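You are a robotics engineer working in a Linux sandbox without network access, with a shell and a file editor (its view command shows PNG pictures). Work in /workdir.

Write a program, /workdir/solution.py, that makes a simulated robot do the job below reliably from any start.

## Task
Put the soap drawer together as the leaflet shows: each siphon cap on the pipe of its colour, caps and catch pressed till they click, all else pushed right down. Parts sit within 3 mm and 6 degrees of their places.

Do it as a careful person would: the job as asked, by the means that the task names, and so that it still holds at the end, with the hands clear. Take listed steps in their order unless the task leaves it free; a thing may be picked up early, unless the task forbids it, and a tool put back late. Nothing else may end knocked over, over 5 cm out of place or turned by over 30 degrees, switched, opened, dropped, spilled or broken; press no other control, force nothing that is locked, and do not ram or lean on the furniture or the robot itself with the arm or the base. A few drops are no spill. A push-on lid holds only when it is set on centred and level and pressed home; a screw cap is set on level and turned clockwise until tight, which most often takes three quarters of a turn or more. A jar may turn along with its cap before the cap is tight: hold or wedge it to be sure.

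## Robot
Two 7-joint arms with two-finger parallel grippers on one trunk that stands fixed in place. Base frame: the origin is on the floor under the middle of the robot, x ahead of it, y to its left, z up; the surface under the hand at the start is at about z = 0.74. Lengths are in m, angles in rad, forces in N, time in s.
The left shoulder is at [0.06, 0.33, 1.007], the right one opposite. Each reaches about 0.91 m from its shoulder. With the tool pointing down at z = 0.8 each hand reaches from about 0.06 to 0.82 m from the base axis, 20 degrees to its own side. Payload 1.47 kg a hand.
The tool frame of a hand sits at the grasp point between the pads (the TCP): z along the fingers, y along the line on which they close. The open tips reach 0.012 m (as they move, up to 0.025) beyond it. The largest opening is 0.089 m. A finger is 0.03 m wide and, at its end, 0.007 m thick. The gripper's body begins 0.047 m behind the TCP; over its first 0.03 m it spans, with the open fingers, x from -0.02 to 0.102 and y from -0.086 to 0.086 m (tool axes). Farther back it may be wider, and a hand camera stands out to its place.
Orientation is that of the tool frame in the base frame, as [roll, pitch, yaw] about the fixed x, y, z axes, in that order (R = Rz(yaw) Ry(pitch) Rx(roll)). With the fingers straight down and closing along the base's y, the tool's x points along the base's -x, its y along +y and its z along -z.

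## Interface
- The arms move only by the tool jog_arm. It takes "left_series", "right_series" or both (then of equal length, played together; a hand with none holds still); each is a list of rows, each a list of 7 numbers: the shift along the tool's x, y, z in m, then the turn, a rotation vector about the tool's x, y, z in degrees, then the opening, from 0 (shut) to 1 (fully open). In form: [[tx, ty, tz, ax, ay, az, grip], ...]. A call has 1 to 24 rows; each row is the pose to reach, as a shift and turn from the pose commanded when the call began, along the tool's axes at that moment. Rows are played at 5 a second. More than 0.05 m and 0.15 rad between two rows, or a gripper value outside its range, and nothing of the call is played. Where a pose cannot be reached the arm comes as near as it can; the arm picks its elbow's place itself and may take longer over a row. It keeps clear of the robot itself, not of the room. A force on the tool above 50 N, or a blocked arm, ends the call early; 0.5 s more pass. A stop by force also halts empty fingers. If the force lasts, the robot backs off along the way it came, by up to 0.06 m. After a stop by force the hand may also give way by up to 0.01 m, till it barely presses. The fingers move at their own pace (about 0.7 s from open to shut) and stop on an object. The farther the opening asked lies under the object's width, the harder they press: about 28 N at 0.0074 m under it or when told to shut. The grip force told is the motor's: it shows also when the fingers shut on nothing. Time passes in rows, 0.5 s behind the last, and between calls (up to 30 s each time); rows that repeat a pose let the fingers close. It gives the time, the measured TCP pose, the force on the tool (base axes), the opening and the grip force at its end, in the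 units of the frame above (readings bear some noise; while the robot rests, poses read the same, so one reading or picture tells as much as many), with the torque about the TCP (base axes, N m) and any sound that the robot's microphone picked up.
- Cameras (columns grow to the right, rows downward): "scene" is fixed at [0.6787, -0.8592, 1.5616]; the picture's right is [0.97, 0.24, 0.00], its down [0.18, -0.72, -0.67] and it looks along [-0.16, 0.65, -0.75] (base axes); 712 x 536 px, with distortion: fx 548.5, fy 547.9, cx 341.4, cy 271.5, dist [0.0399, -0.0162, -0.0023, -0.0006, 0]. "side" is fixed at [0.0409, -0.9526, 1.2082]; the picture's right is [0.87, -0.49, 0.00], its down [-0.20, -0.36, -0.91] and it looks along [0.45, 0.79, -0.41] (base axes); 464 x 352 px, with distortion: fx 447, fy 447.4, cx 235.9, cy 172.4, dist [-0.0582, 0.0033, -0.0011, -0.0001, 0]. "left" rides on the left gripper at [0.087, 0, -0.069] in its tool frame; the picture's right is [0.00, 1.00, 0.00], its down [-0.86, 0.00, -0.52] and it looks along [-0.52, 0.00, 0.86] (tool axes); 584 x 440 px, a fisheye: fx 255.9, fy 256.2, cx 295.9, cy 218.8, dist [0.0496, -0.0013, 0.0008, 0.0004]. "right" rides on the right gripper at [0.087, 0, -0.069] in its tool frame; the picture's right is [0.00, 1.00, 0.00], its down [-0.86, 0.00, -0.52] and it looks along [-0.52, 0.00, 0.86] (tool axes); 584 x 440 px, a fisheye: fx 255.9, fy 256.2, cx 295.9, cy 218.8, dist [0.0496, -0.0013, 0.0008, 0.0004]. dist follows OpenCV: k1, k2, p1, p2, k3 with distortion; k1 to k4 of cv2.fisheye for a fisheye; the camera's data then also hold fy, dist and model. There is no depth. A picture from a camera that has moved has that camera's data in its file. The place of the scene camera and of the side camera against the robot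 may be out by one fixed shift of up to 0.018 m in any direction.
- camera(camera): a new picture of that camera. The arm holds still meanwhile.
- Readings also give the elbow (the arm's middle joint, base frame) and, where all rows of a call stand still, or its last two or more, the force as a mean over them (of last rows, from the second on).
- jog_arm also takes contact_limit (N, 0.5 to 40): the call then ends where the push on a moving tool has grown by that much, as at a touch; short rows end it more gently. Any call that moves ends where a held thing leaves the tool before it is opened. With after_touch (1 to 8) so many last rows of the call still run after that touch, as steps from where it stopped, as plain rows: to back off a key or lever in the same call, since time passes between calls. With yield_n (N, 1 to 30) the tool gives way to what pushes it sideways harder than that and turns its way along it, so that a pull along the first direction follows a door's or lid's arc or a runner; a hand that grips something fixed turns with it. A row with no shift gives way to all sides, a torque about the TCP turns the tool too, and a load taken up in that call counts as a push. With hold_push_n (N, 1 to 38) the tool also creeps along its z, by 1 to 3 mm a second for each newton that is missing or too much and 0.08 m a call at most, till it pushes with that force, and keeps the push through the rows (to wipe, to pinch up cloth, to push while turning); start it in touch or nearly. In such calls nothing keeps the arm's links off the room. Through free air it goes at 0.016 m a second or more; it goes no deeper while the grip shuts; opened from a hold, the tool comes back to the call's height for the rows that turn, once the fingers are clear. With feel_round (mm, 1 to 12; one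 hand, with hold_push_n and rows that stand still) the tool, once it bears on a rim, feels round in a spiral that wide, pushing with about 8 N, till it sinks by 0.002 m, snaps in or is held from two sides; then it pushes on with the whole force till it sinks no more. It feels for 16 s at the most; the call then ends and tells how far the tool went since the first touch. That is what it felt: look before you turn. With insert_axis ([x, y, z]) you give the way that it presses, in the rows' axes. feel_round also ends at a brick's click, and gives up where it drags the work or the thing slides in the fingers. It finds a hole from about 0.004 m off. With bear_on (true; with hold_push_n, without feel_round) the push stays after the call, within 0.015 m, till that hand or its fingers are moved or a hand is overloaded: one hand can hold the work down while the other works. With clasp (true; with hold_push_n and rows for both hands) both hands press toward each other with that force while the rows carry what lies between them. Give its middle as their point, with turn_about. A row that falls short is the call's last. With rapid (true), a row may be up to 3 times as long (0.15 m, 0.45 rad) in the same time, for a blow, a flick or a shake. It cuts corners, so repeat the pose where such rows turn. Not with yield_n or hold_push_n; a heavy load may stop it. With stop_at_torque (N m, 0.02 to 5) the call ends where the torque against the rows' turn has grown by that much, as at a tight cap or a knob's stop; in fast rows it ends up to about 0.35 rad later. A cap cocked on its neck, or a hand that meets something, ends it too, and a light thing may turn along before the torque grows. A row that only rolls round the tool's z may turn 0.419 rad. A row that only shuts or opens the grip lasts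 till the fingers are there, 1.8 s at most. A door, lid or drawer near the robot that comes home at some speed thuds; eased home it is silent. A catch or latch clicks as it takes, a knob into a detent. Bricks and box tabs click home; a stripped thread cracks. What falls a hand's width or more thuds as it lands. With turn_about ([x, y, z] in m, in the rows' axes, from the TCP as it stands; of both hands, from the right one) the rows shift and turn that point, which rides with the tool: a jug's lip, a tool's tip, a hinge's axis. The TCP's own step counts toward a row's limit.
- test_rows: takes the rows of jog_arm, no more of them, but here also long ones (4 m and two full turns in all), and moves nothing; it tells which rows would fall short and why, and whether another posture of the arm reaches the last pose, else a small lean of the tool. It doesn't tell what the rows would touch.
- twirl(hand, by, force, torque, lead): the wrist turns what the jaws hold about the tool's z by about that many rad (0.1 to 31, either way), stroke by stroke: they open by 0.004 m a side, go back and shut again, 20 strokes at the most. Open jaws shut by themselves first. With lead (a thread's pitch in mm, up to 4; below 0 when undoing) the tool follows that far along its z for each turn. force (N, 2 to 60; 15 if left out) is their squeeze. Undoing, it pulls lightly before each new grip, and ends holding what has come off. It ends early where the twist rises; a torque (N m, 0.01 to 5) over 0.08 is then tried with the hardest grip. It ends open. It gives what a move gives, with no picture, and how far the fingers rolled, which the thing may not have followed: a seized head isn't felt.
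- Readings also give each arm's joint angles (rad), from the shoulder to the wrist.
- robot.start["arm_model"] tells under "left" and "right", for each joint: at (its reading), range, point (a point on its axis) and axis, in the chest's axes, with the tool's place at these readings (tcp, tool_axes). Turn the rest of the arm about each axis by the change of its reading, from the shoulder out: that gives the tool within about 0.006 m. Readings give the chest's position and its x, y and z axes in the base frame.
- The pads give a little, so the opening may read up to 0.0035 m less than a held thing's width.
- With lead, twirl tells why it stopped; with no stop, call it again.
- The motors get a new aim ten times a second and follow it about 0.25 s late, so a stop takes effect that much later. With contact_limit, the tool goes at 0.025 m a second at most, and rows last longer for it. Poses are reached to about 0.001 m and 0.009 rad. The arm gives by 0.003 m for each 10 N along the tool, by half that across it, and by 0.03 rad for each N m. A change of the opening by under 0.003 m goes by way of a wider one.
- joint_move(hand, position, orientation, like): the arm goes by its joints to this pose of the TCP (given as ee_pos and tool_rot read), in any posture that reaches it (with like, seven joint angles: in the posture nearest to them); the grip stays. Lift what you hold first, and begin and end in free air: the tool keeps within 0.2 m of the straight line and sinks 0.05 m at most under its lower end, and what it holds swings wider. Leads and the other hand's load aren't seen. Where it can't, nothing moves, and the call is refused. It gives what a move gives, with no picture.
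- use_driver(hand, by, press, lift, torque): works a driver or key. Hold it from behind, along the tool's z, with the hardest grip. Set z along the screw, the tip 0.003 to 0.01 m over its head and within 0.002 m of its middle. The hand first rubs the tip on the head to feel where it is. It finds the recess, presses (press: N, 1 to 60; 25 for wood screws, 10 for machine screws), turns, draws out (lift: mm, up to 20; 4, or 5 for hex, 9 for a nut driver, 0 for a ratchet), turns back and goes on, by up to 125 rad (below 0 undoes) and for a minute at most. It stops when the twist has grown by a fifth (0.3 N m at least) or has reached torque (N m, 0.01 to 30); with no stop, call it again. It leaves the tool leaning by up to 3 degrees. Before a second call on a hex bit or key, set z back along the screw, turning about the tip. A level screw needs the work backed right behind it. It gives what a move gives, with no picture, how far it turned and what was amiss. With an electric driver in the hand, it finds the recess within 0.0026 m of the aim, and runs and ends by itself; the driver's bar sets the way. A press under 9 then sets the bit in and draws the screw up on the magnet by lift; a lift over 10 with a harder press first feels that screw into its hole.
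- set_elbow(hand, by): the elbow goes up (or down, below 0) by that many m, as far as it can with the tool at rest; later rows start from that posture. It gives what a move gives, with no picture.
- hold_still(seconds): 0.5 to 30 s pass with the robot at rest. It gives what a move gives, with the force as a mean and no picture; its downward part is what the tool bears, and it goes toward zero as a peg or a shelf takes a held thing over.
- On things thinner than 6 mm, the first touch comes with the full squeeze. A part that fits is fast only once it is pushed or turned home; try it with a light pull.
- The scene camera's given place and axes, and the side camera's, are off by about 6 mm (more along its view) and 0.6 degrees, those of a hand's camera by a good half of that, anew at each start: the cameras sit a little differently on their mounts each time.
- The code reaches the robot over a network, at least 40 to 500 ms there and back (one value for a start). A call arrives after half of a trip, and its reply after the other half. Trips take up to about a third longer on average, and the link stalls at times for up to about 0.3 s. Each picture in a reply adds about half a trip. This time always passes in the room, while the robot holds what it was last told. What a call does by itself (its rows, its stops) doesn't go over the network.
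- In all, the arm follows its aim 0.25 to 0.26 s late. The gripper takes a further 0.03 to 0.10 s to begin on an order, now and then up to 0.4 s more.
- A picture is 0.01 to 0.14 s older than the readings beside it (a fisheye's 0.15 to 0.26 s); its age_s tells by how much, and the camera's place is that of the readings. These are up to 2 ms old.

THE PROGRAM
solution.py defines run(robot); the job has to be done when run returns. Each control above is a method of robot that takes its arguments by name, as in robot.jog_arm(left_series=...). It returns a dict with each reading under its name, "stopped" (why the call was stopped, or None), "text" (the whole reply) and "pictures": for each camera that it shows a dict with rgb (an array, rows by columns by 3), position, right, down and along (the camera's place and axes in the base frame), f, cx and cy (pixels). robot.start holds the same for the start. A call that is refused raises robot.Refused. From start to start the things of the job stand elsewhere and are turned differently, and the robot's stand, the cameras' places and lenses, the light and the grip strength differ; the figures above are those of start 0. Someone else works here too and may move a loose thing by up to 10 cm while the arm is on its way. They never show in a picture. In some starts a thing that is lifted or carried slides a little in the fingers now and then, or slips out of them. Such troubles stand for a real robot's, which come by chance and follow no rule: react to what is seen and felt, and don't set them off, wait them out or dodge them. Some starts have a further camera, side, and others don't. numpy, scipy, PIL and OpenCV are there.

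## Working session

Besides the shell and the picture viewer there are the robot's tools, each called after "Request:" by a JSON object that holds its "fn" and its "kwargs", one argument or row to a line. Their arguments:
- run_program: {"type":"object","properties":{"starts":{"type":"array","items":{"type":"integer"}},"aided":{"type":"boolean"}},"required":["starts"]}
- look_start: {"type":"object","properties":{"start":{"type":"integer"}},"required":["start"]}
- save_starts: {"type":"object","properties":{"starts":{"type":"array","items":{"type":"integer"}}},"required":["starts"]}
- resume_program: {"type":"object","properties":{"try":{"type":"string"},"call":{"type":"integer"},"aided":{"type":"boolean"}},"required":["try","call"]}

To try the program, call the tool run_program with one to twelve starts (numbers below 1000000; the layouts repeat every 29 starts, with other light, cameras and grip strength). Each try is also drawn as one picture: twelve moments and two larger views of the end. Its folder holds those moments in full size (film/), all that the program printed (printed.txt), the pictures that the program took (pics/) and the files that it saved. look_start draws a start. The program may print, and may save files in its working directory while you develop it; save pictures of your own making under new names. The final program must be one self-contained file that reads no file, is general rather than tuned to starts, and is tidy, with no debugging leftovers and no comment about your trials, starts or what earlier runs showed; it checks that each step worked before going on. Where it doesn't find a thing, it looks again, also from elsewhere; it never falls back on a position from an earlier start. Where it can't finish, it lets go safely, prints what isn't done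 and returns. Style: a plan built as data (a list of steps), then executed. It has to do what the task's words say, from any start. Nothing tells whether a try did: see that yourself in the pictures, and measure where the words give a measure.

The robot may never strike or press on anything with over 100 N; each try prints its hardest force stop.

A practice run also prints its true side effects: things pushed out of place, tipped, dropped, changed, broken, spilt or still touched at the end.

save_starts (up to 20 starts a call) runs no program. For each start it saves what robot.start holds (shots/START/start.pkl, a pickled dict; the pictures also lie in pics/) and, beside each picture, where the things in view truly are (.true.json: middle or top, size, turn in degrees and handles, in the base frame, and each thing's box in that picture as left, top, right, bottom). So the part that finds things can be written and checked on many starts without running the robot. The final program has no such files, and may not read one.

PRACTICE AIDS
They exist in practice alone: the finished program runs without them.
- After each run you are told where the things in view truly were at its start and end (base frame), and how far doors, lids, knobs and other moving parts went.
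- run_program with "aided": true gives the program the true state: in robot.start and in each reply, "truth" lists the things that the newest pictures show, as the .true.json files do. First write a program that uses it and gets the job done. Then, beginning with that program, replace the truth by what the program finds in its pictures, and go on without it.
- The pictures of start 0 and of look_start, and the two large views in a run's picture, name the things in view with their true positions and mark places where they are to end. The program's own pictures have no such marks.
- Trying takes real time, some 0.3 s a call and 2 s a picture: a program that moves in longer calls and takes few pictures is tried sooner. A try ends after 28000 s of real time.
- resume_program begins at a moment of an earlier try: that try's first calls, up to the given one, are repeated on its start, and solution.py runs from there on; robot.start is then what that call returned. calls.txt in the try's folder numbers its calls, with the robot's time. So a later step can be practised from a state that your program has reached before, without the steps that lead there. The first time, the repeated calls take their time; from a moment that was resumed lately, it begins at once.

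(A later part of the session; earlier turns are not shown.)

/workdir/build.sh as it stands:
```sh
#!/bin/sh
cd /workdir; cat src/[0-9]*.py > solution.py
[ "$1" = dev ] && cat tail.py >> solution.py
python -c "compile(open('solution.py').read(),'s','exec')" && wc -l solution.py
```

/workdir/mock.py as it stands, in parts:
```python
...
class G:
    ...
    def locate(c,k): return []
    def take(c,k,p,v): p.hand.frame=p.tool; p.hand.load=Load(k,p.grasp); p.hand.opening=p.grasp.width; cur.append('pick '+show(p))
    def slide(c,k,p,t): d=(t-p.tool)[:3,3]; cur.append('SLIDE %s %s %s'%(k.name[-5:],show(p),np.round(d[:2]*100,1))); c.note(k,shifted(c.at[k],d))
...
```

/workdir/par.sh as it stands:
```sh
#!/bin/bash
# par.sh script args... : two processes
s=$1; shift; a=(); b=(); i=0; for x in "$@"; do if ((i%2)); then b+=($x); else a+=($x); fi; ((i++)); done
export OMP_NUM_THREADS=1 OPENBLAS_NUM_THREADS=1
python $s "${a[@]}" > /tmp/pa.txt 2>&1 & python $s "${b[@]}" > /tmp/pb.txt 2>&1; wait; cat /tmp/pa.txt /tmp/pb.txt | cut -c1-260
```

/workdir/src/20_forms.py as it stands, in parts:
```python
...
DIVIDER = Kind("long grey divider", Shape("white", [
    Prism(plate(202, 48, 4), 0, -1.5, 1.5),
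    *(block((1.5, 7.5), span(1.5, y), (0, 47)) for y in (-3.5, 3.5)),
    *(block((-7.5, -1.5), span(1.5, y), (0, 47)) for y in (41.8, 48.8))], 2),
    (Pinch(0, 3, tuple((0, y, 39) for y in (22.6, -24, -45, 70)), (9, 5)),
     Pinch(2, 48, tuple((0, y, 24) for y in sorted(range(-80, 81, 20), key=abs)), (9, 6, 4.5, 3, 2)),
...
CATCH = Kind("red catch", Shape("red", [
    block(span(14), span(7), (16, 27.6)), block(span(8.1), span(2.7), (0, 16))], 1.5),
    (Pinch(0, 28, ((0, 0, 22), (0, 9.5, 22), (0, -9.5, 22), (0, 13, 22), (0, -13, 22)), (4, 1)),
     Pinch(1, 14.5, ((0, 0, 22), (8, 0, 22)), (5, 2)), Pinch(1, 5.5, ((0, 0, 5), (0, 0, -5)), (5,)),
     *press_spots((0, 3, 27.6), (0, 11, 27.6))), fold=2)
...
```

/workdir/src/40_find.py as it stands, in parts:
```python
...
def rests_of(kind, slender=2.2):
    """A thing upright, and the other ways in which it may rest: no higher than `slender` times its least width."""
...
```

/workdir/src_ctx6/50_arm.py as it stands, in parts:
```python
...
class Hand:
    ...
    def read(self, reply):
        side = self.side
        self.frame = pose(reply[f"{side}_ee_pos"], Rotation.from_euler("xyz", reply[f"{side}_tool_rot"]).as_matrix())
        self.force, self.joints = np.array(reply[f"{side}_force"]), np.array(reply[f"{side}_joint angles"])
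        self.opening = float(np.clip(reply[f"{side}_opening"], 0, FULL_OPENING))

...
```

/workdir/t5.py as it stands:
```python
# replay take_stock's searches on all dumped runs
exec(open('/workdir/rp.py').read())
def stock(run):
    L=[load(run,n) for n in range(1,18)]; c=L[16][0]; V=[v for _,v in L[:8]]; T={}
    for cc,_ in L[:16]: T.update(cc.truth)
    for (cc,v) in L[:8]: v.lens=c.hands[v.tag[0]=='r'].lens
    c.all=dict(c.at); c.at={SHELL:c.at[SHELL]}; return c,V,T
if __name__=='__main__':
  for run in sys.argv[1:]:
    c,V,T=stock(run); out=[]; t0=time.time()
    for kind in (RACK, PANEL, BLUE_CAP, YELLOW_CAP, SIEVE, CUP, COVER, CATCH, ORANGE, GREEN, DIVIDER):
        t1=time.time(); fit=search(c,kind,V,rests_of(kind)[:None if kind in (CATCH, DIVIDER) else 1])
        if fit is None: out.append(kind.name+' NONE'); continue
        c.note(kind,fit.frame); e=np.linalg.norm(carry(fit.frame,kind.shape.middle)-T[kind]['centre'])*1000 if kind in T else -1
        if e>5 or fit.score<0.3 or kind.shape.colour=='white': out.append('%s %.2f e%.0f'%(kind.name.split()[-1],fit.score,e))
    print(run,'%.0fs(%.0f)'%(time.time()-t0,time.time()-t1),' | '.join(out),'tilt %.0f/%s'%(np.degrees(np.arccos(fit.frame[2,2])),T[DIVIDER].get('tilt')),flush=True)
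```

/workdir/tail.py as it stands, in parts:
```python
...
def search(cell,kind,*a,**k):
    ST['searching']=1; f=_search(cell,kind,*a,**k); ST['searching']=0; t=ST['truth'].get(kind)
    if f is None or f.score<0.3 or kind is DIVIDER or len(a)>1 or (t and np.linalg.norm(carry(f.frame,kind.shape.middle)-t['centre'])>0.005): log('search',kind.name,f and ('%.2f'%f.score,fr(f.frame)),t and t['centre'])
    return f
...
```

```bash
cd /workdir && cat fd.py dev.py; python - <<'E'
s=open('t5.py').read()
s=s.replace("t1=time.time(); fit=search(c,kind,V,rests_of(kind)[:None if kind in (CATCH, DIVIDER) else 1])","t1=time.time(); fit=search(c,kind,V,upright=kind not in (CATCH, DIVIDER))")
open('t5.py','w').write(s)
m=open('mock.py').read()
m=m.replace("def take(c,k,p,v):","def take(c,k,p,v,squarely=True):")
open('mock.py','w').write(m)
E
time ./par.sh mock.py $(seq 0 28)
```

```text
exec(open('/workdir/dev.py').read())
NAMES={'soap drawer shell':SHELL,'grey draining rack':RACK,'blue siphon cap':BLUE_CAP,'yellow siphon cap':YELLOW_CAP,'long grey divider':DIVIDER,'short orange divider':ORANGE,'green liquid gate':GREEN,'black powder sieve':SIEVE,'purple gel cup':CUP,'teal softener cover':COVER,'red release catch':CATCH,'white front panel':PANEL}
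STARTS=(58,60,61,63,65,69,70,71,76,79,80,83)
def data(s):
    pics,start=pickle.load(open(f'/workdir/runs/008_start{s}/pics.pkl','rb'))
    L={'left':Lens(),'right':Lens()}; C={k:Chain(start,k) for k in L}; V=[]; T={}
    for p in pics:
        b=[]
        for side,(fr,op,j) in p['hands'].items():
            b.append(hand_boxes(round(op,3)).at(fr))
            if side!=p['cam']: b.append(C[side].links(j))
        v=View(p,L[p['cam']],Boxes.joined(b)); v.tag=p['tag']; v.cam=p['cam']; V.append(v)
        for t in p['truth']:
            if t['name'] in NAMES: T[NAMES[t['name']]]=t
    return V,T,L,start
import glob, pickle, json, time
for _f in sorted(glob.glob('/workdir/src/[0-9]*.py')): exec(compile(open(_f).read(),_f,'exec'))
from viz import sheet, project, plane, facing
from grid import gridded
np.set_printoptions(precision=3,suppress=True,linewidth=170)
CAMT=pose([0.087,0,-0.069],np.c_[[0,1,0],[-0.8559,0,-0.5171],[-0.5171,0,0.8559]])
def corrected(p,v):
    q=dict(p); F=v.frame; q.update(position=F[:3,3],right=F[:3,0],down=F[:3,1],along=F[:3,2]); return q
def overlay(v,items,scale=3,pad=15,size=None,dots=True):
    pts=np.concatenate([v.pixels(carry(f,s.corners)) for s,f in items[:1]])
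    lo=np.maximum(pts.min(0)-pad,0).astype(int); hi=np.minimum(pts.max(0)+pad,v.rgb.shape[1::-1]).astype(int)
    if (hi-lo).min()<4: return np.zeros((10,10,3),np.uint8)
    if size: scale=min(size[0]/(hi-lo)[0],size[1]/(hi-lo)[1])
    M=np.array([[scale,0,-lo[0]*scale],[0,scale,-lo[1]*scale]],float)
    im=cv2.warpAffine((v.rgb*255).astype(np.uint8),M,tuple(((hi-lo)*scale).astype(int).tolist()),flags=cv2.INTER_CUBIC)
    for s,f in items:
        eye=v.frame[:3,3]; idx,o=s.edges_from(carry(inverse(f),eye)); P=carry(f,s.points[idx]); h=v.blockers.hide(eye,P)
        for u,oo,hh in zip((v.pixels(P)-lo)*scale,o,h):
            if not hh: cv2.circle(im,(int(u[0]*16),int(u[1]*16)),14,(0,255,0) if oo else (255,0,255),-1,cv2.LINE_AA,4)
    return im
def paramfit(make,p0,free,fits,views,which=0,its=4,reach=2):
    """offline: fit dimensions; make(dict)->Shape. Uses faces' displacement."""
    p=dict(p0)
    for it in range(its):
        sh=make(p); 
        for f in [fits[which]]: f.shape=sh
        sets=[e for k,e in adjust(fits,views,(reach,)) if k==which]; F=fits[which].frame
        # displacement of edge points per parameter
        def owner(s):
            A=np.array([e[0] for q in s.prisms if q.drawn for e in q.edges]); B=np.array([e[1] for q in s.prisms if q.drawn for e in q.edges]); return A,B
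        A,B=owner(sh); d=B-A; t=(((sh.points[:,None]-A)*d).sum(2)/(d*d).sum(1)).clip(0,1)
        j=np.linalg.norm(A+t[...,None]*d-sh.points[:,None],axis=2).argmin(1); t=t[np.arange(len(j)),j][:,None]
        D=[]
        for k in free:
            q=dict(p); q[k]+=0.01; A2,B2=owner(make(q)); D.append(((A2[j]*(1-t)+B2[j]*t)-sh.points)/0.01)
        H=np.eye(len(free)+6)*0.3; H[:6,:6]=fits[which].weight; g=np.zeros(len(H))
        for e in sets:
            r,J,_=misfit(e,F); J=np.c_[J,np.stack([(J[:,:3]*x[e.index]).sum(1) for x in D],1)]; w=e.trust/(1+(r/0.7)**2)**2
            H+=J.T@(J*w[:,None]); g+=J.T@(r*w)
        s=-np.linalg.solve(H,g); fits[which].frame=F@twist(s[:6])
        for k,x in zip(free,s[6:]): p[k]+=x
    sd=np.sqrt(np.diag(np.linalg.inv(H)))[6:]
    print(' '.join(f'{k}={p[k]:.2f}({x:.2f})' for k,x in zip(free,sd))); fits[which].shape=make(p)
    return p
def flat(F,sz=1e-5,st=1e-5): return leeway(F,np.eye(3),[.1,.1,sz],[st,st,1])
def openhand(p):
    G=pose(p['position'],np.c_[p['right'],p['down'],p['along']])@inverse(CAMT)
    return Boxes.spanning(np.array([[[-20,20],[s*41,s*64],[-35,16]] for s in (1,-1)]+[[[-30,40],[-90,90],[-150,-30]]])/1000).at(G)
0 17s 
2 16s divider: SLIDE shell r w3 t0 c0.00 [-15.   -1.5], pick l w48 t12 c0.72, HAND r w3 t45 c0.00, in r w3 t0 c0.00
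4 14s 
6 17s 
8 12s 
10 14s 
12 13s divider: SLIDE shell r w3 t0 c0.00 [-9.  3.], pick l w48 t0 c0.39, HAND r w3 t45 c0.00, in r w3 t0 c0.00 | sieve: SLIDE sieve r w30 t42 c2.15 [-18.   9.], pick r w5 t0 c0.03, in r w5 t0 c0.06
14 11s 
16 11s 
18 8s 
20 12s 
22 10s 
24 10s 
26 10s 
28 13s sieve: SLIDE shell l w3 t0 c0.00 [-13.5   1.5], pick r w5 t0 c0.01, in r w5 t0 c0.06 | cup: pick r w46 t12 c0.52, PUT r w46 t12 c0.34[ 0.38 -0.12], pick l w60 t0 c0.00, in l w60 t0 c0.00
1 21s 
3 25s divider: SLIDE shell r w3 t0 c0.02 [ 0.  -1.5], pick l w48 t0 c0.31, HAND r w3 t45 c0.00, in r w3 t12 c0.09 | orange: pick l w3 t24 c0.47, in l w3 t24 c0.70 | gate: pick l w3 t36 c0.79, in l w3 t36 c0.90 | sieve: pick r w30 t36 c1.04, PUT r w30 t36 c1.10
5 14s cup: pick r w46 t24 c0.60, PUT r w46 t24 c0.61[ 0.38 -0.15], pick l w60 t0 c0.00, in l w60 t0 c0.00
7 17s catch: SLIDE shell l w3 t0 c0.00 [-7.5  6. ], pick l w6 t12 c1.11, HAND r w28 t51 c0.00, in r w28 t0 c0.00
9 12s 
11 16s divider: SLIDE shell r w3 t0 c0.00 [-7.5 -3. ], pick l w48 t0 c0.41, HAND r w3 t45 c0.00, in r w3 t0 c0.00 | cup: pick r w46 t42 c1.68, PUT r w46 t42 c1.44[0.38 0.  ], pick r w60 t0 c0.00, in r w60 t0 c0.00
13 10s 
15 10s 
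17 13s divider: SLIDE shell l w3 t0 c0.00 [-16.5  -7.5], pick l w48 t0 c0.43, HAND r w3 t45 c0.00, in r w3 t0 c0.00
19 14s 
21 19s cup: SLIDE e cup r w46 t48 c2.03 [-10.5 -16.5], pick r w60 t0 c0.06, in r w60 t0 c0.00 | catch: pick l w6 t0 c1.02, HAND r w28 t45 c0.00, in r w28 t0 c0.00
23 10s 
25 9s divider: SLIDE shell r w3 t0 c0.00 [-15.   0.], pick l w48 t12 c0.68, HAND r w3 t45 c0.00, in r w3 t0 c0.00
27 12s 
real	3m25.779s
user	6m31.036s
sys	0m0.351s
```

```bash
cd /workdir && grep -h -E "!!!|FAIL" /tmp/pa.txt /tmp/pb.txt | cut -c1-900; grep "^3 " /tmp/pb.txt | cut -c200-900; ./build.sh dev
```

```text
 t36 c0.90 | sieve: pick r w30 t36 c1.04, PUT r w30 t36 c1.10[0.38 0.  ], pick r w30 t12 c0.34, in r w30 t12 c0.57 | catch: SLIDE shell l w3 t12 c0.09 [-16.5   7.5], pick l w14 t36 c1.16, PUT l w14 t36 c1.07[ 0.38 -0.12], pick r w28 t0 c0.06, in r w28 t0 c0.06
2243 solution.py
```

Request:
{"fn": "run_program", "kwargs": {
  "starts": [175,177,178,180,183,184,187,188,193,197,198,200],
  "aided": true
}}

```text
start 175: the program ran to its end; ended at 952 s after 544 calls; force stops 0; side effects: none; picture: runs/019_start175/film.png
truly, at the start (base frame, m): soap drawer shell middle [0.515, 0.066, 0.766], turned -99.0 degrees; long grey divider middle [0.617, 0.317, 0.752], turned -175.0 degrees; short orange divider middle [0.385, 0.32, 0.772], turned -83.0 degrees; green liquid gate middle [0.464, 0.33, 0.77], turned -83.0 degrees; purple gel cup middle [0.638, -0.173, 0.758], turned -57.0 degrees; black powder sieve middle [0.514, -0.24, 0.76], turned -168.0 degrees; teal softener cover middle [0.69, -0.353, 0.754], turned -99.0 degrees; white front panel middle [0.398, -0.232, 0.774], turned -99.0 degrees; blue siphon cap middle [0.413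, -0.108, 0.756], turned 41.0 degrees; yellow siphon cap middle [0.537, -0.104, 0.756], turned -133.0 degrees; red release catch middle [0.679, 0.067, 0.754], turned 145.0 degrees; grey draining rack middle [0.473, 0.296, 0.752], turned -83.0 degrees
truly, at the end (base frame, m): soap drawer shell middle [0.517, 0.063, 0.766], turned -99.0 degrees; long grey divider middle [0.509, 0.06, 0.768], turned -99.0 degrees; short orange divider middle [0.503, 0.025, 0.768], turned -99.0 degrees; green liquid gate middle [0.56, 0.093, 0.766], turned 82.0 degrees; purple gel cup middle [0.475, 0.106, 0.762], turned 81.0 degrees; black powder sieve middle [0.588, 0.09, 0.764], turned -99.0 degrees; teal softener cover middle [0.452, 0.032, 0.794], turned -99.0 degrees; white front panel middle [0.4, 0.081, 0.775], turned -99.0 degrees; blue siphon cap middle [0.475, 0.028, 0.768], turned 7.0 degrees; yellow siphon cap middle [0.562, 0.015, 0.768], turned 29.0 degrees; red release catch middle [0.615, 0.007, 0.779], turned -98.0 degrees; grey draining rack middle [0.471, 0.296, 0.752], turned -82.0 degrees

start 177: the program ran to its end; ended at 946 s after 584 calls; force stops 0; side effects: none; picture: runs/019_start177/film.png
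truly, at the start (base frame, m): soap drawer shell middle [0.683, -0.05, 0.766], turned -90.0 degrees; long grey divider middle [0.6, 0.131, 0.758], turned 12.0 degrees; short orange divider middle [0.603, 0.224, 0.772], turned -77.0 degrees; green liquid gate middle [0.681, 0.242, 0.77], turned -77.0 degrees; purple gel cup middle [0.513, -0.022, 0.758], turned 79.0 degrees; black powder sieve middle [0.841, -0.12, 0.76], turned -76.0 degrees; teal softener cover middle [0.664, -0.399, 0.754], turned 73.0 degrees; white front panel middle [0.576, -0.274, 0.774], turned -6.0 degrees; blue siphon cap middle [0.52, -0.181, 0.756], turned -60.0 degrees; yellow siphon cap middle [0.738, -0.245, 0.756], turned -44.0 degrees; red release catch middle [0.83, 0.01, 0.754], turned -26.0 degrees; grey draining rack middle [0.694, 0.209, 0.752], turned -77.0 degrees
truly, at the end (base frame, m): soap drawer shell middle [0.699, -0.006, 0.766], turned -90.0 degrees; long grey divider middle [0.691, -0.012, 0.768], turned -90.0 degrees; short orange divider middle [0.69, -0.047, 0.768], turned -90.0 degrees; green liquid gate middle [0.736, 0.029, 0.766], turned -90.0 degrees; purple gel cup middle [0.544, 0.016, 0.758], turned 95.0 degrees; black powder sieve middle [0.764, 0.03, 0.764], turned -90.0 degrees; teal softener cover middle [0.664, -0.399, 0.754], turned 73.0 degrees; white front panel middle [0.576, -0.274, 0.774], turned -6.0 degrees; blue siphon cap middle [0.663, -0.048, 0.768], turned 118.0 degrees; yellow siphon cap middle [0.751, -0.047, 0.768], turned -44.0 degrees; red release catch middle [0.83, 0.01, 0.754], turned -26.0 degrees; grey draining rack middle [0.694, 0.209, 0.752], turned -77.0 degrees

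start 178: the program ran to its end; ended at 899 s after 538 calls; force stops 0; side effects: none; picture: runs/019_start178/film.png
truly, at the start (base frame, m): soap drawer shell middle [0.599, -0.065, 0.766], turned -95.0 degrees; long grey divider middle [0.423, 0.196, 0.75], turned -175.0 degrees; short orange divider middle [0.487, 0.254, 0.772], turned -91.0 degrees; green liquid gate middle [0.567, 0.252, 0.77], turned -91.0 degrees; purple gel cup middle [0.72, -0.208, 0.758], turned 83.0 degrees; black powder sieve middle [0.601, -0.233, 0.76], turned 54.0 degrees; teal softener cover middle [0.555, -0.401, 0.754], turned 162.0 degrees; white front panel middle [0.437, -0.416, 0.774], turned 104.0 degrees; blue siphon cap middle [0.452, -0.054, 0.756], turned -177.0 degrees; yellow siphon cap middle [0.485, -0.278, 0.756], turned 133.0 degrees; red release catch middle [0.615, 0.23, 0.762], turned -48.0 degrees; grey draining rack middle [0.571, 0.217, 0.752], turned -91.0 degrees
truly, at the end (base frame, m): soap drawer shell middle [0.598, -0.065, 0.766], turned -94.0 degrees; long grey divider middle [0.589, -0.069, 0.768], turned -94.0 degrees; short orange divider middle [0.587, -0.105, 0.768], turned -94.0 degrees; green liquid gate middle [0.638, -0.032, 0.766], turned 85.0 degrees; purple gel cup middle [0.553, -0.025, 0.762], turned -95.0 degrees; black powder sieve middle [0.665, -0.034, 0.764], turned 85.0 degrees; teal softener cover middle [0.537, -0.1, 0.794], turned -94.0 degrees; white front panel middle [0.48, -0.056, 0.775], turned -94.0 degrees; blue siphon cap middle [0.559, -0.103, 0.768], turned -119.0 degrees; yellow siphon cap middle [0.647, -0.109, 0.768], turned -172.0 degrees; red release catch middle [0.7, -0.114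, 0.779], turned -94.0 degrees; grey draining rack middle [0.572, 0.217, 0.752], turned -91.0 degrees

start 180: the program ran to its end; ended at 768 s after 563 calls; force stops 0; side effects: sd sieve is still touched; picture: runs/019_start180/film.png
truly, at the start (base frame, m): soap drawer shell middle [0.54, 0.046, 0.766], turned -89.0 degrees; long grey divider middle [0.684, 0.295, 0.747], turned 83.0 degrees; short orange divider middle [0.4, 0.34, 0.772], turned -101.0 degrees; green liquid gate middle [0.479, 0.325, 0.77], turned -101.0 degrees; purple gel cup middle [0.521, -0.187, 0.758], turned -11.0 degrees; black powder sieve middle [0.64, -0.246, 0.76], turned -36.0 degrees; teal softener cover middle [0.484, -0.296, 0.754], turned 0.0 degrees; white front panel middle [0.329, -0.054, 0.774], turned -93.0 degrees; blue siphon cap middle [0.488, -0.079, 0.756], turned 7.0 degrees; yellow siphon cap middle [0.381, -0.074, 0.756], turned 166.0 degrees; red release catch middle [0.528, 0.238, 0.762], turned -168.0 degrees; grey draining rack middle [0.477, 0.289, 0.752], turned -101.0 degrees
truly, at the end (base frame, m): soap drawer shell middle [0.539, 0.047, 0.766], turned -89.0 degrees; long grey divider middle [0.531, 0.041, 0.768], turned -89.0 degrees; short orange divider middle [0.532, 0.006, 0.768], turned -89.0 degrees; green liquid gate middle [0.576, 0.082, 0.766], turned -89.0 degrees; purple gel cup middle [0.521, -0.187, 0.758], turned -11.0 degrees; black powder sieve middle [0.553, -0.33, 0.987], turned -36.0 degrees; teal softener cover middle [0.484, -0.296, 0.754], turned 0.0 degrees; white front panel middle [0.329, -0.054, 0.774], turned -93.0 degrees; blue siphon cap middle [0.504, 0.005, 0.768], turned 79.0 degrees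; yellow siphon cap middle [0.592, 0.007, 0.768], turned 75.0 degrees; red release catch middle [0.529, 0.237, 0.762], turned -168.0 degrees; grey draining rack middle [0.478, 0.289, 0.752], turned -101.0 degrees

start 183: the program ran to its end; ended at 856 s after 515 calls; force stops 0; side effects: none; picture: runs/019_start183/film.png
truly, at the start (base frame, m): soap drawer shell middle [0.567, 0.082, 0.766], turned -173.0 degrees; long grey divider middle [0.781, 0.42, 0.752], turned -94.0 degrees; short orange divider middle [0.615, 0.345, 0.772], turned -87.0 degrees; green liquid gate middle [0.695, 0.349, 0.77], turned -87.0 degrees; purple gel cup middle [0.736, -0.042, 0.758], turned -72.0 degrees; black powder sieve middle [0.627, -0.203, 0.76], turned 116.0 degrees; teal softener cover middle [0.609, -0.33, 0.754], turned -24.0 degrees; white front panel middle [0.51, -0.275, 0.774], turned -93.0 degrees; blue siphon cap middle [0.477, -0.085, 0.756], turned -55.0 degrees; yellow siphon cap middle [0.687, -0.13, 0.756], turned 8.0 degrees; red release catch middle [0.696, 0.145, 0.754], turned 165.0 degrees; grey draining rack middle [0.702, 0.315, 0.752], turned -87.0 degrees
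truly, at the end (base frame, m): soap drawer shell middle [0.569, 0.085, 0.766], turned -173.0 degrees; long grey divider middle [0.563, 0.092, 0.768], turned -173.0 degrees; short orange divider middle [0.527, 0.088, 0.768], turned -173.0 degrees; green liquid gate middle [0.609, 0.051, 0.766], turned 7.0 degrees; purple gel cup middle [0.598, 0.136, 0.762], turned 6.0 degrees; black powder sieve middle [0.612, 0.024, 0.764], turned -173.0 degrees; teal softener cover middle [0.521, 0.137, 0.794], turned -173.0 degrees; white front panel middle [0.554, 0.202, 0.775], turned -173.0 degrees; blue siphon cap middle [0.524, 0.115, 0.768], turned 10.0 degrees; yellow siphon cap middle [0.534, 0.028, 0.768], turned -54.0 degrees; red release catch middle [0.541, -0.025, 0.779], turned -173.0 degrees; grey draining rack middle [0.701, 0.315, 0.752], turned -87.0 degrees

start 184: the program ran to its end; ended at 910 s after 538 calls; force stops 0; side effects: none; picture: runs/019_start184/film.png
truly, at the start (base frame, m): soap drawer shell middle [0.608, -0.056, 0.766], turned 173.0 degrees; long grey divider middle [0.692, 0.259, 0.747], turned -71.0 degrees; short orange divider middle [0.397, 0.285, 0.772], turned -98.0 degrees; green liquid gate middle [0.477, 0.274, 0.77], turned -98.0 degrees; purple gel cup middle [0.62, -0.256, 0.758], turned -33.0 degrees; black powder sieve middle [0.601, -0.378, 0.76], turned -110.0 degrees; teal softener cover middle [0.405, -0.196, 0.754], turned 44.0 degrees; white front panel middle [0.459, -0.438, 0.774], turned -110.0 degrees; blue siphon cap middle [0.348, -0.08, 0.756], turned 131.0 degrees; yellow siphon cap middle [0.457, 0.025, 0.756], turned -32.0 degrees; red release catch middle [0.462, 0.2,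 0.762], turned 22.0 degrees; grey draining rack middle [0.477, 0.239, 0.752], turned -98.0 degrees
truly, at the end (base frame, m): soap drawer shell middle [0.609, -0.06, 0.766], turned 173.0 degrees; long grey divider middle [0.605, -0.051, 0.768], turned 173.0 degrees; short orange divider middle [0.569, -0.046, 0.768], turned -7.0 degrees; green liquid gate middle [0.64, -0.101, 0.766], turned 172.0 degrees; purple gel cup middle [0.651, -0.016, 0.762], turned -7.0 degrees; black powder sieve middle [0.637, -0.128, 0.764], turned 173.0 degrees; teal softener cover middle [0.576, 0.003, 0.794], turned 173.0 degrees; white front panel middle [0.623, 0.057, 0.775], turned 173.0 degrees; blue siphon cap middle [0.573, -0.019, 0.768], turned -167.0 degrees; yellow siphon cap middle [0.562, -0.106, 0.768], turned 20.0 degrees; red release catch middle [0.555, -0.159, 0.779], turned -7.0 degrees; grey draining rack middle [0.476, 0.239, 0.752], turned -98.0 degrees

start 187: the program ran to its end; ended at 824 s after 506 calls; force stops 0; side effects: none; picture: runs/019_start187/film.png
truly, at the start (base frame, m): soap drawer shell middle [0.537, -0.041, 0.766], turned -90.0 degrees; long grey divider middle [0.733, 0.292, 0.754], turned -129.0 degrees; short orange divider middle [0.555, 0.294, 0.772], turned -110.0 degrees; green liquid gate middle [0.631, 0.267, 0.77], turned -110.0 degrees; purple gel cup middle [0.733, -0.139, 0.758], turned -153.0 degrees; black powder sieve middle [0.703, -0.268, 0.76], turned 5.0 degrees; teal softener cover middle [0.566, -0.346, 0.754], turned 64.0 degrees; white front panel middle [0.427, -0.434, 0.774], turned 72.0 degrees; blue siphon cap middle [0.565, -0.231, 0.756], turned 46.0 degrees; yellow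 siphon cap middle [0.513, -0.187, 0.756], turned 4.0 degrees; red release catch middle [0.699, -0.026, 0.754], turned 64.0 degrees; grey draining rack middle [0.624, 0.233, 0.752], turned -110.0 degrees
truly, at the end (base frame, m): soap drawer shell middle [0.531, -0.04, 0.766], turned -90.0 degrees; long grey divider middle [0.523, -0.046, 0.768], turned -90.0 degrees; short orange divider middle [0.523, -0.081, 0.768], turned 89.0 degrees; green liquid gate middle [0.569, -0.005, 0.766], turned -90.0 degrees; purple gel cup middle [0.483, -0.004, 0.762], turned -91.0 degrees; black powder sieve middle [0.597, -0.006, 0.764], turned -90.0 degrees; teal softener cover middle [0.472, -0.081, 0.794], turned -90.0 degrees; white front panel middle [0.413, -0.04, 0.775], turned -90.0 degrees; blue siphon cap middle [0.495, -0.081, 0.768], turned -100.0 degrees; yellow siphon cap middle [0.583, -0.082, 0.768], turned -33.0 degrees; red release catch middle [0.636, -0.082, 0.779], turned 89.0 degrees; grey draining rack middle [0.623, 0.233, 0.752], turned -109.0 degrees

start 188: the program ran to its end; ended at 925 s after 536 calls; force stops 0; side effects: none; picture: runs/019_start188/film.png
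truly, at the start (base frame, m): soap drawer shell middle [0.619, 0.01, 0.766], turned -95.0 degrees; long grey divider middle [0.414, 0.036, 0.747], turned 95.0 degrees; short orange divider middle [0.561, 0.328, 0.772], turned -107.0 degrees; green liquid gate middle [0.638, 0.304, 0.77], turned -107.0 degrees; purple gel cup middle [0.781, -0.171, 0.758], turned 142.0 degrees; black powder sieve middle [0.689, -0.277, 0.76], turned 167.0 degrees; teal softener cover middle [0.562, -0.347, 0.754], turned -2.0 degrees; white front panel middle [0.454, -0.338, 0.774], turned 95.0 degrees; blue siphon cap middle [0.415, -0.164, 0.756], turned -173.0 degrees; yellow siphon cap middle [0.542, -0.122, 0.756], turned -57.0 degrees; red release catch middle [0.614, 0.134, 0.754], turned 10.0 degrees; grey draining rack middle [0.632, 0.269, 0.752], turned -107.0 degrees
truly, at the end (base frame, m): soap drawer shell middle [0.619, 0.013, 0.766], turned -95.0 degrees; long grey divider middle [0.61, 0.008, 0.768], turned -95.0 degrees; short orange divider middle [0.607, -0.027, 0.768], turned -95.0 degrees; green liquid gate middle [0.659, 0.045, 0.766], turned -95.0 degrees; purple gel cup middle [0.574, 0.052, 0.762], turned -95.0 degrees; black powder sieve middle [0.687, 0.042, 0.764], turned -95.0 degrees; teal softener cover middle [0.557, -0.023, 0.794], turned -95.0 degrees; white front panel middle [0.501, 0.022, 0.775], turned -95.0 degrees; blue siphon cap middle [0.579, -0.025, 0.768], turned -109.0 degrees; yellow siphon cap middle [0.667, -0.033, 0.768], turned -21.0 degrees; red release catch middle [0.72, -0.037, 0.779], turned -94.0 degrees; grey draining rack middle [0.633, 0.269, 0.752], turned -107.0 degrees

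start 193: the program ran to its end; ended at 430 s after 253 calls; force stops 0; side effects: none; picture: runs/019_start193/film.png
truly, at the start (base frame, m): soap drawer shell middle [0.482, 0.005, 0.766], turned -172.0 degrees; long grey divider middle [0.727, 0.266, 0.747], turned 95.0 degrees; short orange divider middle [0.459, 0.278, 0.772], turned -88.0 degrees; green liquid gate middle [0.539, 0.28, 0.77], turned -88.0 degrees; purple gel cup middle [0.694, -0.066, 0.758], turned -111.0 degrees; black powder sieve middle [0.682, -0.231, 0.76], turned -150.0 degrees; teal softener cover middle [0.478, -0.348, 0.754], turned 11.0 degrees; white front panel middle [0.633, -0.149, 0.774], turned -179.0 degrees; blue siphon cap middle [0.424, -0.253, 0.756], turned 97.0 degrees; yellow siphon cap middle [0.527, -0.215, 0.756], turned -117.0 degrees; red release catch middle [0.693, -0.002, 0.754], turned -43.0 degrees; grey draining rack middle [0.545, 0.246, 0.752], turned -88.0 degrees
truly, at the end (base frame, m): soap drawer shell middle [0.48, 0.004, 0.766], turned -172.0 degrees; long grey divider middle [0.727, 0.266, 0.747], turned 95.0 degrees; short orange divider middle [0.459, 0.278, 0.772], turned -88.0 degrees; green liquid gate middle [0.539, 0.28, 0.77], turned -88.0 degrees; purple gel cup middle [0.694, -0.066, 0.758], turned -111.0 degrees; black powder sieve middle [0.682, -0.231, 0.76], turned -150.0 degrees; teal softener cover middle [0.478, -0.348, 0.754], turned 11.0 degrees; white front panel middle [0.633, -0.149, 0.774], turned -179.0 degrees; blue siphon cap middle [0.435, 0.034, 0.768], turned 22.0 degrees; yellow siphon cap middle [0.447, -0.053, 0.768], turned 145.0 degrees; red release catch middle [0.693, -0.002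, 0.754], turned -43.0 degrees; grey draining rack middle [0.545, 0.246, 0.752], turned -88.0 degrees; soap drawer leaflet middle [0.892, 0.074, 0.873], turned -84.0 degrees; scouring cream bottle middle [1.0, 0.4, 0.85], turned -105.0 degrees

start 197: the program ran to its end; ended at 982 s after 573 calls; force stops 0; side effects: none; picture: runs/019_start197/film.png
truly, at the start (base frame, m): soap drawer shell middle [0.565, 0.094, 0.766], turned -84.0 degrees; long grey divider middle [0.393, 0.248, 0.747], turned -92.0 degrees; short orange divider middle [0.514, 0.416, 0.772], turned -100.0 degrees; green liquid gate middle [0.593, 0.402, 0.77], turned -100.0 degrees; purple gel cup middle [0.699, -0.25, 0.758], turned -129.0 degrees; black powder sieve middle [0.576, -0.277, 0.76], turned -160.0 degrees; teal softener cover middle [0.629, -0.127, 0.754], turned 105.0 degrees; white front panel middle [0.367, -0.281, 0.774], turned -95.0 degrees; blue siphon cap middle [0.379, -0.095, 0.756], turned -78.0 degrees; yellow siphon cap middle [0.404, -0.161, 0.756], turned -5.0 degrees; red release catch middle [0.7, 0.371, 0.762], turned -68.0 degrees; grey draining rack middle [0.592, 0.367, 0.752], turned -100.0 degrees
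truly, at the end (base frame, m): soap drawer shell middle [0.563, 0.096, 0.766], turned -84.0 degrees; long grey divider middle [0.556, 0.089, 0.768], turned -84.0 degrees; short orange divider middle [0.56, 0.054, 0.768], turned 97.0 degrees; green liquid gate middle [0.597, 0.135, 0.766], turned -84.0 degrees; purple gel cup middle [0.511, 0.126, 0.762], turned -84.0 degrees; black powder sieve middle [0.623, 0.138, 0.764], turned 96.0 degrees; teal softener cover middle [0.51, 0.049, 0.794], turned -83.0 degrees; white front panel middle [0.446, 0.083, 0.775], turned -84.0 degrees; blue siphon cap middle [0.532, 0.051, 0.768], turned -6.0 degrees; yellow siphon cap middle [0.62, 0.061, 0.768], turned -124.0 degrees; red release catch middle [0.673, 0.067, 0.779], turned 97.0 degrees; grey draining rack middle [0.591, 0.367, 0.752], turned -100.0 degrees

start 198: the program ran to its end; ended at 950 s after 492 calls; force stops 0; side effects: none; picture: runs/019_start198/film.png
truly, at the start (base frame, m): soap drawer shell middle [0.587, 0.018, 0.766], turned -16.0 degrees; long grey divider middle [0.546, 0.207, 0.772], turned -89.0 degrees; short orange divider middle [0.459, 0.296, 0.772], turned -89.0 degrees; green liquid gate middle [0.539, 0.297, 0.77], turned -89.0 degrees; purple gel cup middle [0.637, -0.167, 0.758], turned -79.0 degrees; black powder sieve middle [0.627, -0.31, 0.76], turned 144.0 degrees; teal softener cover middle [0.427, -0.288, 0.754], turned -3.0 degrees; white front panel middle [0.425, -0.18, 0.774], turned -172.0 degrees; blue siphon cap middle [0.431, 0.0, 0.756], turned -133.0 degrees; yellow siphon cap middle [0.347, -0.063, 0.756], turned 99.0 degrees; red release catch middle [0.609, 0.406, 0.754], turned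 51.0 degrees; grey draining rack middle [0.545, 0.262, 0.752], turned -89.0 degrees
truly, at the end (base frame, m): soap drawer shell middle [0.587, 0.017, 0.766], turned -16.0 degrees; long grey divider middle [0.59, 0.008, 0.768], turned -16.0 degrees; short orange divider middle [0.624, -0.002, 0.768], turned 164.0 degrees; green liquid gate middle [0.563, 0.063, 0.766], turned 165.0 degrees; purple gel cup middle [0.54, -0.02, 0.762], turned -15.0 degrees; black powder sieve middle [0.571, 0.09, 0.764], turned 164.0 degrees; teal softener cover middle [0.61, -0.051, 0.794], turned -15.0 degrees; white front panel middle [0.555, -0.097, 0.775], turned -16.0 degrees; blue siphon cap middle [0.617, -0.029, 0.768], turned -93.0 degrees; yellow siphon cap middle [0.641, 0.056, 0.768], turned 175.0 degrees; red release catch middle [0.655, 0.107, 0.779], turned 165.0 degrees; grey draining rack middle [0.545, 0.262, 0.752], turned -89.0 degrees

start 200: the program ran to its end; ended at 849 s after 510 calls; force stops 0; side effects: none; picture: runs/019_start200/film.png
truly, at the start (base frame, m): soap drawer shell middle [0.593, -0.067, 0.766], turned 89.0 degrees; long grey divider middle [0.712, 0.257, 0.749], turned -144.0 degrees; short orange divider middle [0.491, 0.222, 0.772], turned -96.0 degrees; green liquid gate middle [0.571, 0.214, 0.77], turned -96.0 degrees; purple gel cup middle [0.579, -0.312, 0.758], turned -152.0 degrees; black powder sieve middle [0.718, -0.323, 0.76], turned -109.0 degrees; teal softener cover middle [0.696, -0.475, 0.754], turned -131.0 degrees; white front panel middle [0.43, -0.294, 0.774], turned -106.0 degrees; blue siphon cap middle [0.562, -0.216, 0.756], turned -94.0 degrees; yellow siphon cap middle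 [0.663, -0.211, 0.756], turned 160.0 degrees; red release catch middle [0.656, 0.158, 0.762], turned -120.0 degrees; grey draining rack middle [0.572, 0.178, 0.752], turned -96.0 degrees
truly, at the end (base frame, m): soap drawer shell middle [0.595, -0.067, 0.766], turned 89.0 degrees; long grey divider middle [0.604, -0.062, 0.768], turned 89.0 degrees; short orange divider middle [0.604, -0.027, 0.768], turned -90.0 degrees; green liquid gate middle [0.557, -0.103, 0.766], turned -91.0 degrees; purple gel cup middle [0.642, -0.104, 0.762], turned 89.0 degrees; black powder sieve middle [0.529, -0.102, 0.764], turned 90.0 degrees; teal softener cover middle [0.654, -0.028, 0.794], turned 89.0 degrees; white front panel middle [0.713, -0.069, 0.775], turned 89.0 degrees; blue siphon cap middle [0.632, -0.027, 0.768], turned -65.0 degrees; yellow siphon cap middle [0.544, -0.026, 0.768], turned 155.0 degrees; red release catch middle [0.49, -0.025, 0.779], turned -89.0 degrees; grey draining rack middle [0.572, 0.178, 0.752], turned -96.0 degrees
```

```bash
cd /workdir; for d in runs/019_*; do echo "== $d"; grep -E "PRINT|FLIP|feel_round|left the tool|set_aside|ABORT|press |unwind|Traceback|sank" $d/log.txt | cut -c1-150; done
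```

```text
== runs/019_start175
 205   353    FLIP orange divider 0.63 -> 0.73
 248   429    FLIP green gate 0.50 -> 0.49
 254   442   PRINT green gate: the green gate has moved
 264   460   PRINT green gate: the green gate has moved
 380   662    unwind left
 398   704    push 10.0 {'feel_round': 3} F [-1.4  2.1  7.2] tool [475.6 108.2 787.4] z7.4
 544   951  PRINT The drawer is put together.
== runs/019_start177
 182   290     unwind right
 200   314   PRINT long grey divider: the fingers did not get hold of the long grey divider
 213   326     unwind right
 277   422    ~ jog_arm stopped in row 14 (left hand): the held thing left the tool; the commanded pose is now the measured one {}
 277   422   PRINT orange divider: the orange divider slipped out of the fingers
 489   759    ~ jog_arm stopped in row 10 (left hand): the held thing left the tool; the commanded pose is now the measured one {'heard': 'thud'}
 489   759   PRINT purple cup: the purple cup slipped out of the fingers
 514   806   PRINT purple cup: the purple cup has moved
 531   840   PRINT purple cup: the purple cup has moved
 549   877   PRINT purple cup: the purple cup has moved
 567   912   PRINT purple cup: the fingers did not get hold of the purple cup
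 584   946   PRINT purple cup: the purple cup has moved
 584   946  ABORT
== runs/019_start178
 138   245    FLIP long grey divider 0.73 -> 0.75
 294   514   PRINT green gate: the green gate slipped out of the fingers
 296   516     ~ jog_arm stopped in row 1 (right hand): the held thing left the tool; the commanded pose is now the measured one {}
 296   516     unwind right
 347   594   press black sieve
 413   698   PRINT teal cover: the fingers did not get hold of the teal cover
 538   899  PRINT The drawer is put together.
== runs/019_start180
 140   272    unwind left
 152   295    unwind left
 310   584    unwind right
 319   591    unwind right
 328   597   PRINT black sieve: the right hand found no way
 339   610    unwind right
 348   616    unwind right
 357   622   PRINT black sieve: the right hand found no way
 368   635    unwind right
 377   640    unwind right
 386   646   PRINT black sieve: the right hand found no way
 397   659    unwind right
 406   665    unwind right
 415   670   PRINT black sieve: the right hand found no way
 426   682    unwind right
 435   687    unwind right
 444   693   PRINT black sieve: the right hand found no way
 455   706    unwind right
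 464   712    unwind right
 473   718   PRINT black sieve: the right hand found no way
 484   730    unwind right
 493   736    unwind right
 502   742   PRINT black sieve: the right hand found no way
 513   754    unwind right
 522   760    unwind right
 531   766   PRINT black sieve: the right hand found no way
 531   766  ABORT
== runs/019_start183
 103   194   PRINT yellow cap: the yellow cap is no longer where it was seen
 178   311     unwind right
 498   826    ~ jog_arm stopped in row 2 (left hand): it sank and bears again, or is held from two sides; the commanded pose is now the measured {'the
 498   826    push 10.0 {'feel_round': 3} F [-0.5  0.9  0.3] tool [578.7 206.5 822.5] z1.1
 515   856  PRINT The drawer is put together.
== runs/019_start184
 465   790    push 10.0 {'feel_round': 3} F [-0.8  2.2  6.6] tool [ 559.8 -169.5  820.5] z38.4
 479   817    ~ jog_arm stopped in row 2 (right hand): it sank and bears again, or is held from two sides; the commanded pose is now the measure {'the
 479   817    push 10.0 {'feel_round': 3} F [-0.9 -1.2  1.7] tool [ 553.4 -175.8  806.2] z24.6
 538   910  PRINT The drawer is put together.
== runs/019_start187
 488   791    ~ jog_arm stopped in row 2 (right hand): it sank and bears again, or is held from two sides; the commanded pose is now the measure {'the
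 488   791    push 10.0 {'feel_round': 3} F [ 0.2 -0.2 -0.3] tool [411.  -14.9 820.4] z2.1
 506   824  PRINT The drawer is put together.
== runs/019_start188
 315   556   PRINT black sieve: the black sieve slipped out of the fingers
 316   557    ~ jog_arm stopped in row 1 (right hand): the held thing left the tool; the commanded pose is now the measured one {}
 515   890    ~ jog_arm stopped in row 2 (right hand): it sank and bears again, or is held from two sides; the commanded pose is now the measure {'the
 515   890    push 10.0 {'feel_round': 3} F [-0.2 -0.5  0.3] tool [501.7  49.  820.3] z2.0
 536   925  PRINT The drawer is put together.
== runs/019_start193
 136   231    unwind left
 141   239   PRINT long grey divider: the left hand found no way
 147   250    unwind left
 152   260    unwind left
 157   266   PRINT long grey divider: the left hand found no way
 163   277    unwind left
 168   287    unwind left
 173   293   PRINT long grey divider: the left hand found no way
 179   304    unwind left
 184   313    unwind left
 189   319   PRINT long grey divider: the left hand found no way
 195   330    unwind left
 200   340    unwind left
 205   347   PRINT long grey divider: the left hand found no way
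 211   358    unwind left
 216   368    unwind left
 221   376   PRINT long grey divider: the left hand found no way
 227   388    unwind left
 232   396    unwind left
 237   403   PRINT long grey divider: the left hand found no way
 243   414    unwind left
 248   424    unwind left
 253   430   PRINT long grey divider: the left hand found no way
 253   430  ABORT
== runs/019_start197
 218   378   set_aside left
 371   651    unwind right
 456   793    unwind left
 461   804    unwind left
 466   812   PRINT red catch: the left hand found no way
 471   822    unwind left
 476   830    unwind left
 481   837   PRINT red catch: the left hand found no way
 486   848    unwind left
 491   854    unwind left
 496   860   PRINT red catch: the left hand found no way
 573   982  PRINT The drawer is put together.
== runs/019_start198
 316   625    ~ jog_arm stopped in row 7 (right hand): the held thing left the tool; the commanded pose is now the measured one {}
 316   625   PRINT purple cup: the purple cup slipped out of the fingers
 492   950  PRINT The drawer is put together.
== runs/019_start200
 213   356   PRINT orange divider: the orange divider slipped out of the fingers
 215   359     ~ jog_arm stopped in row 1 (right hand): the held thing left the tool; the commanded pose is now the measured one {}
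 215   359     unwind right
 510   849  PRINT The drawer is put together.
```

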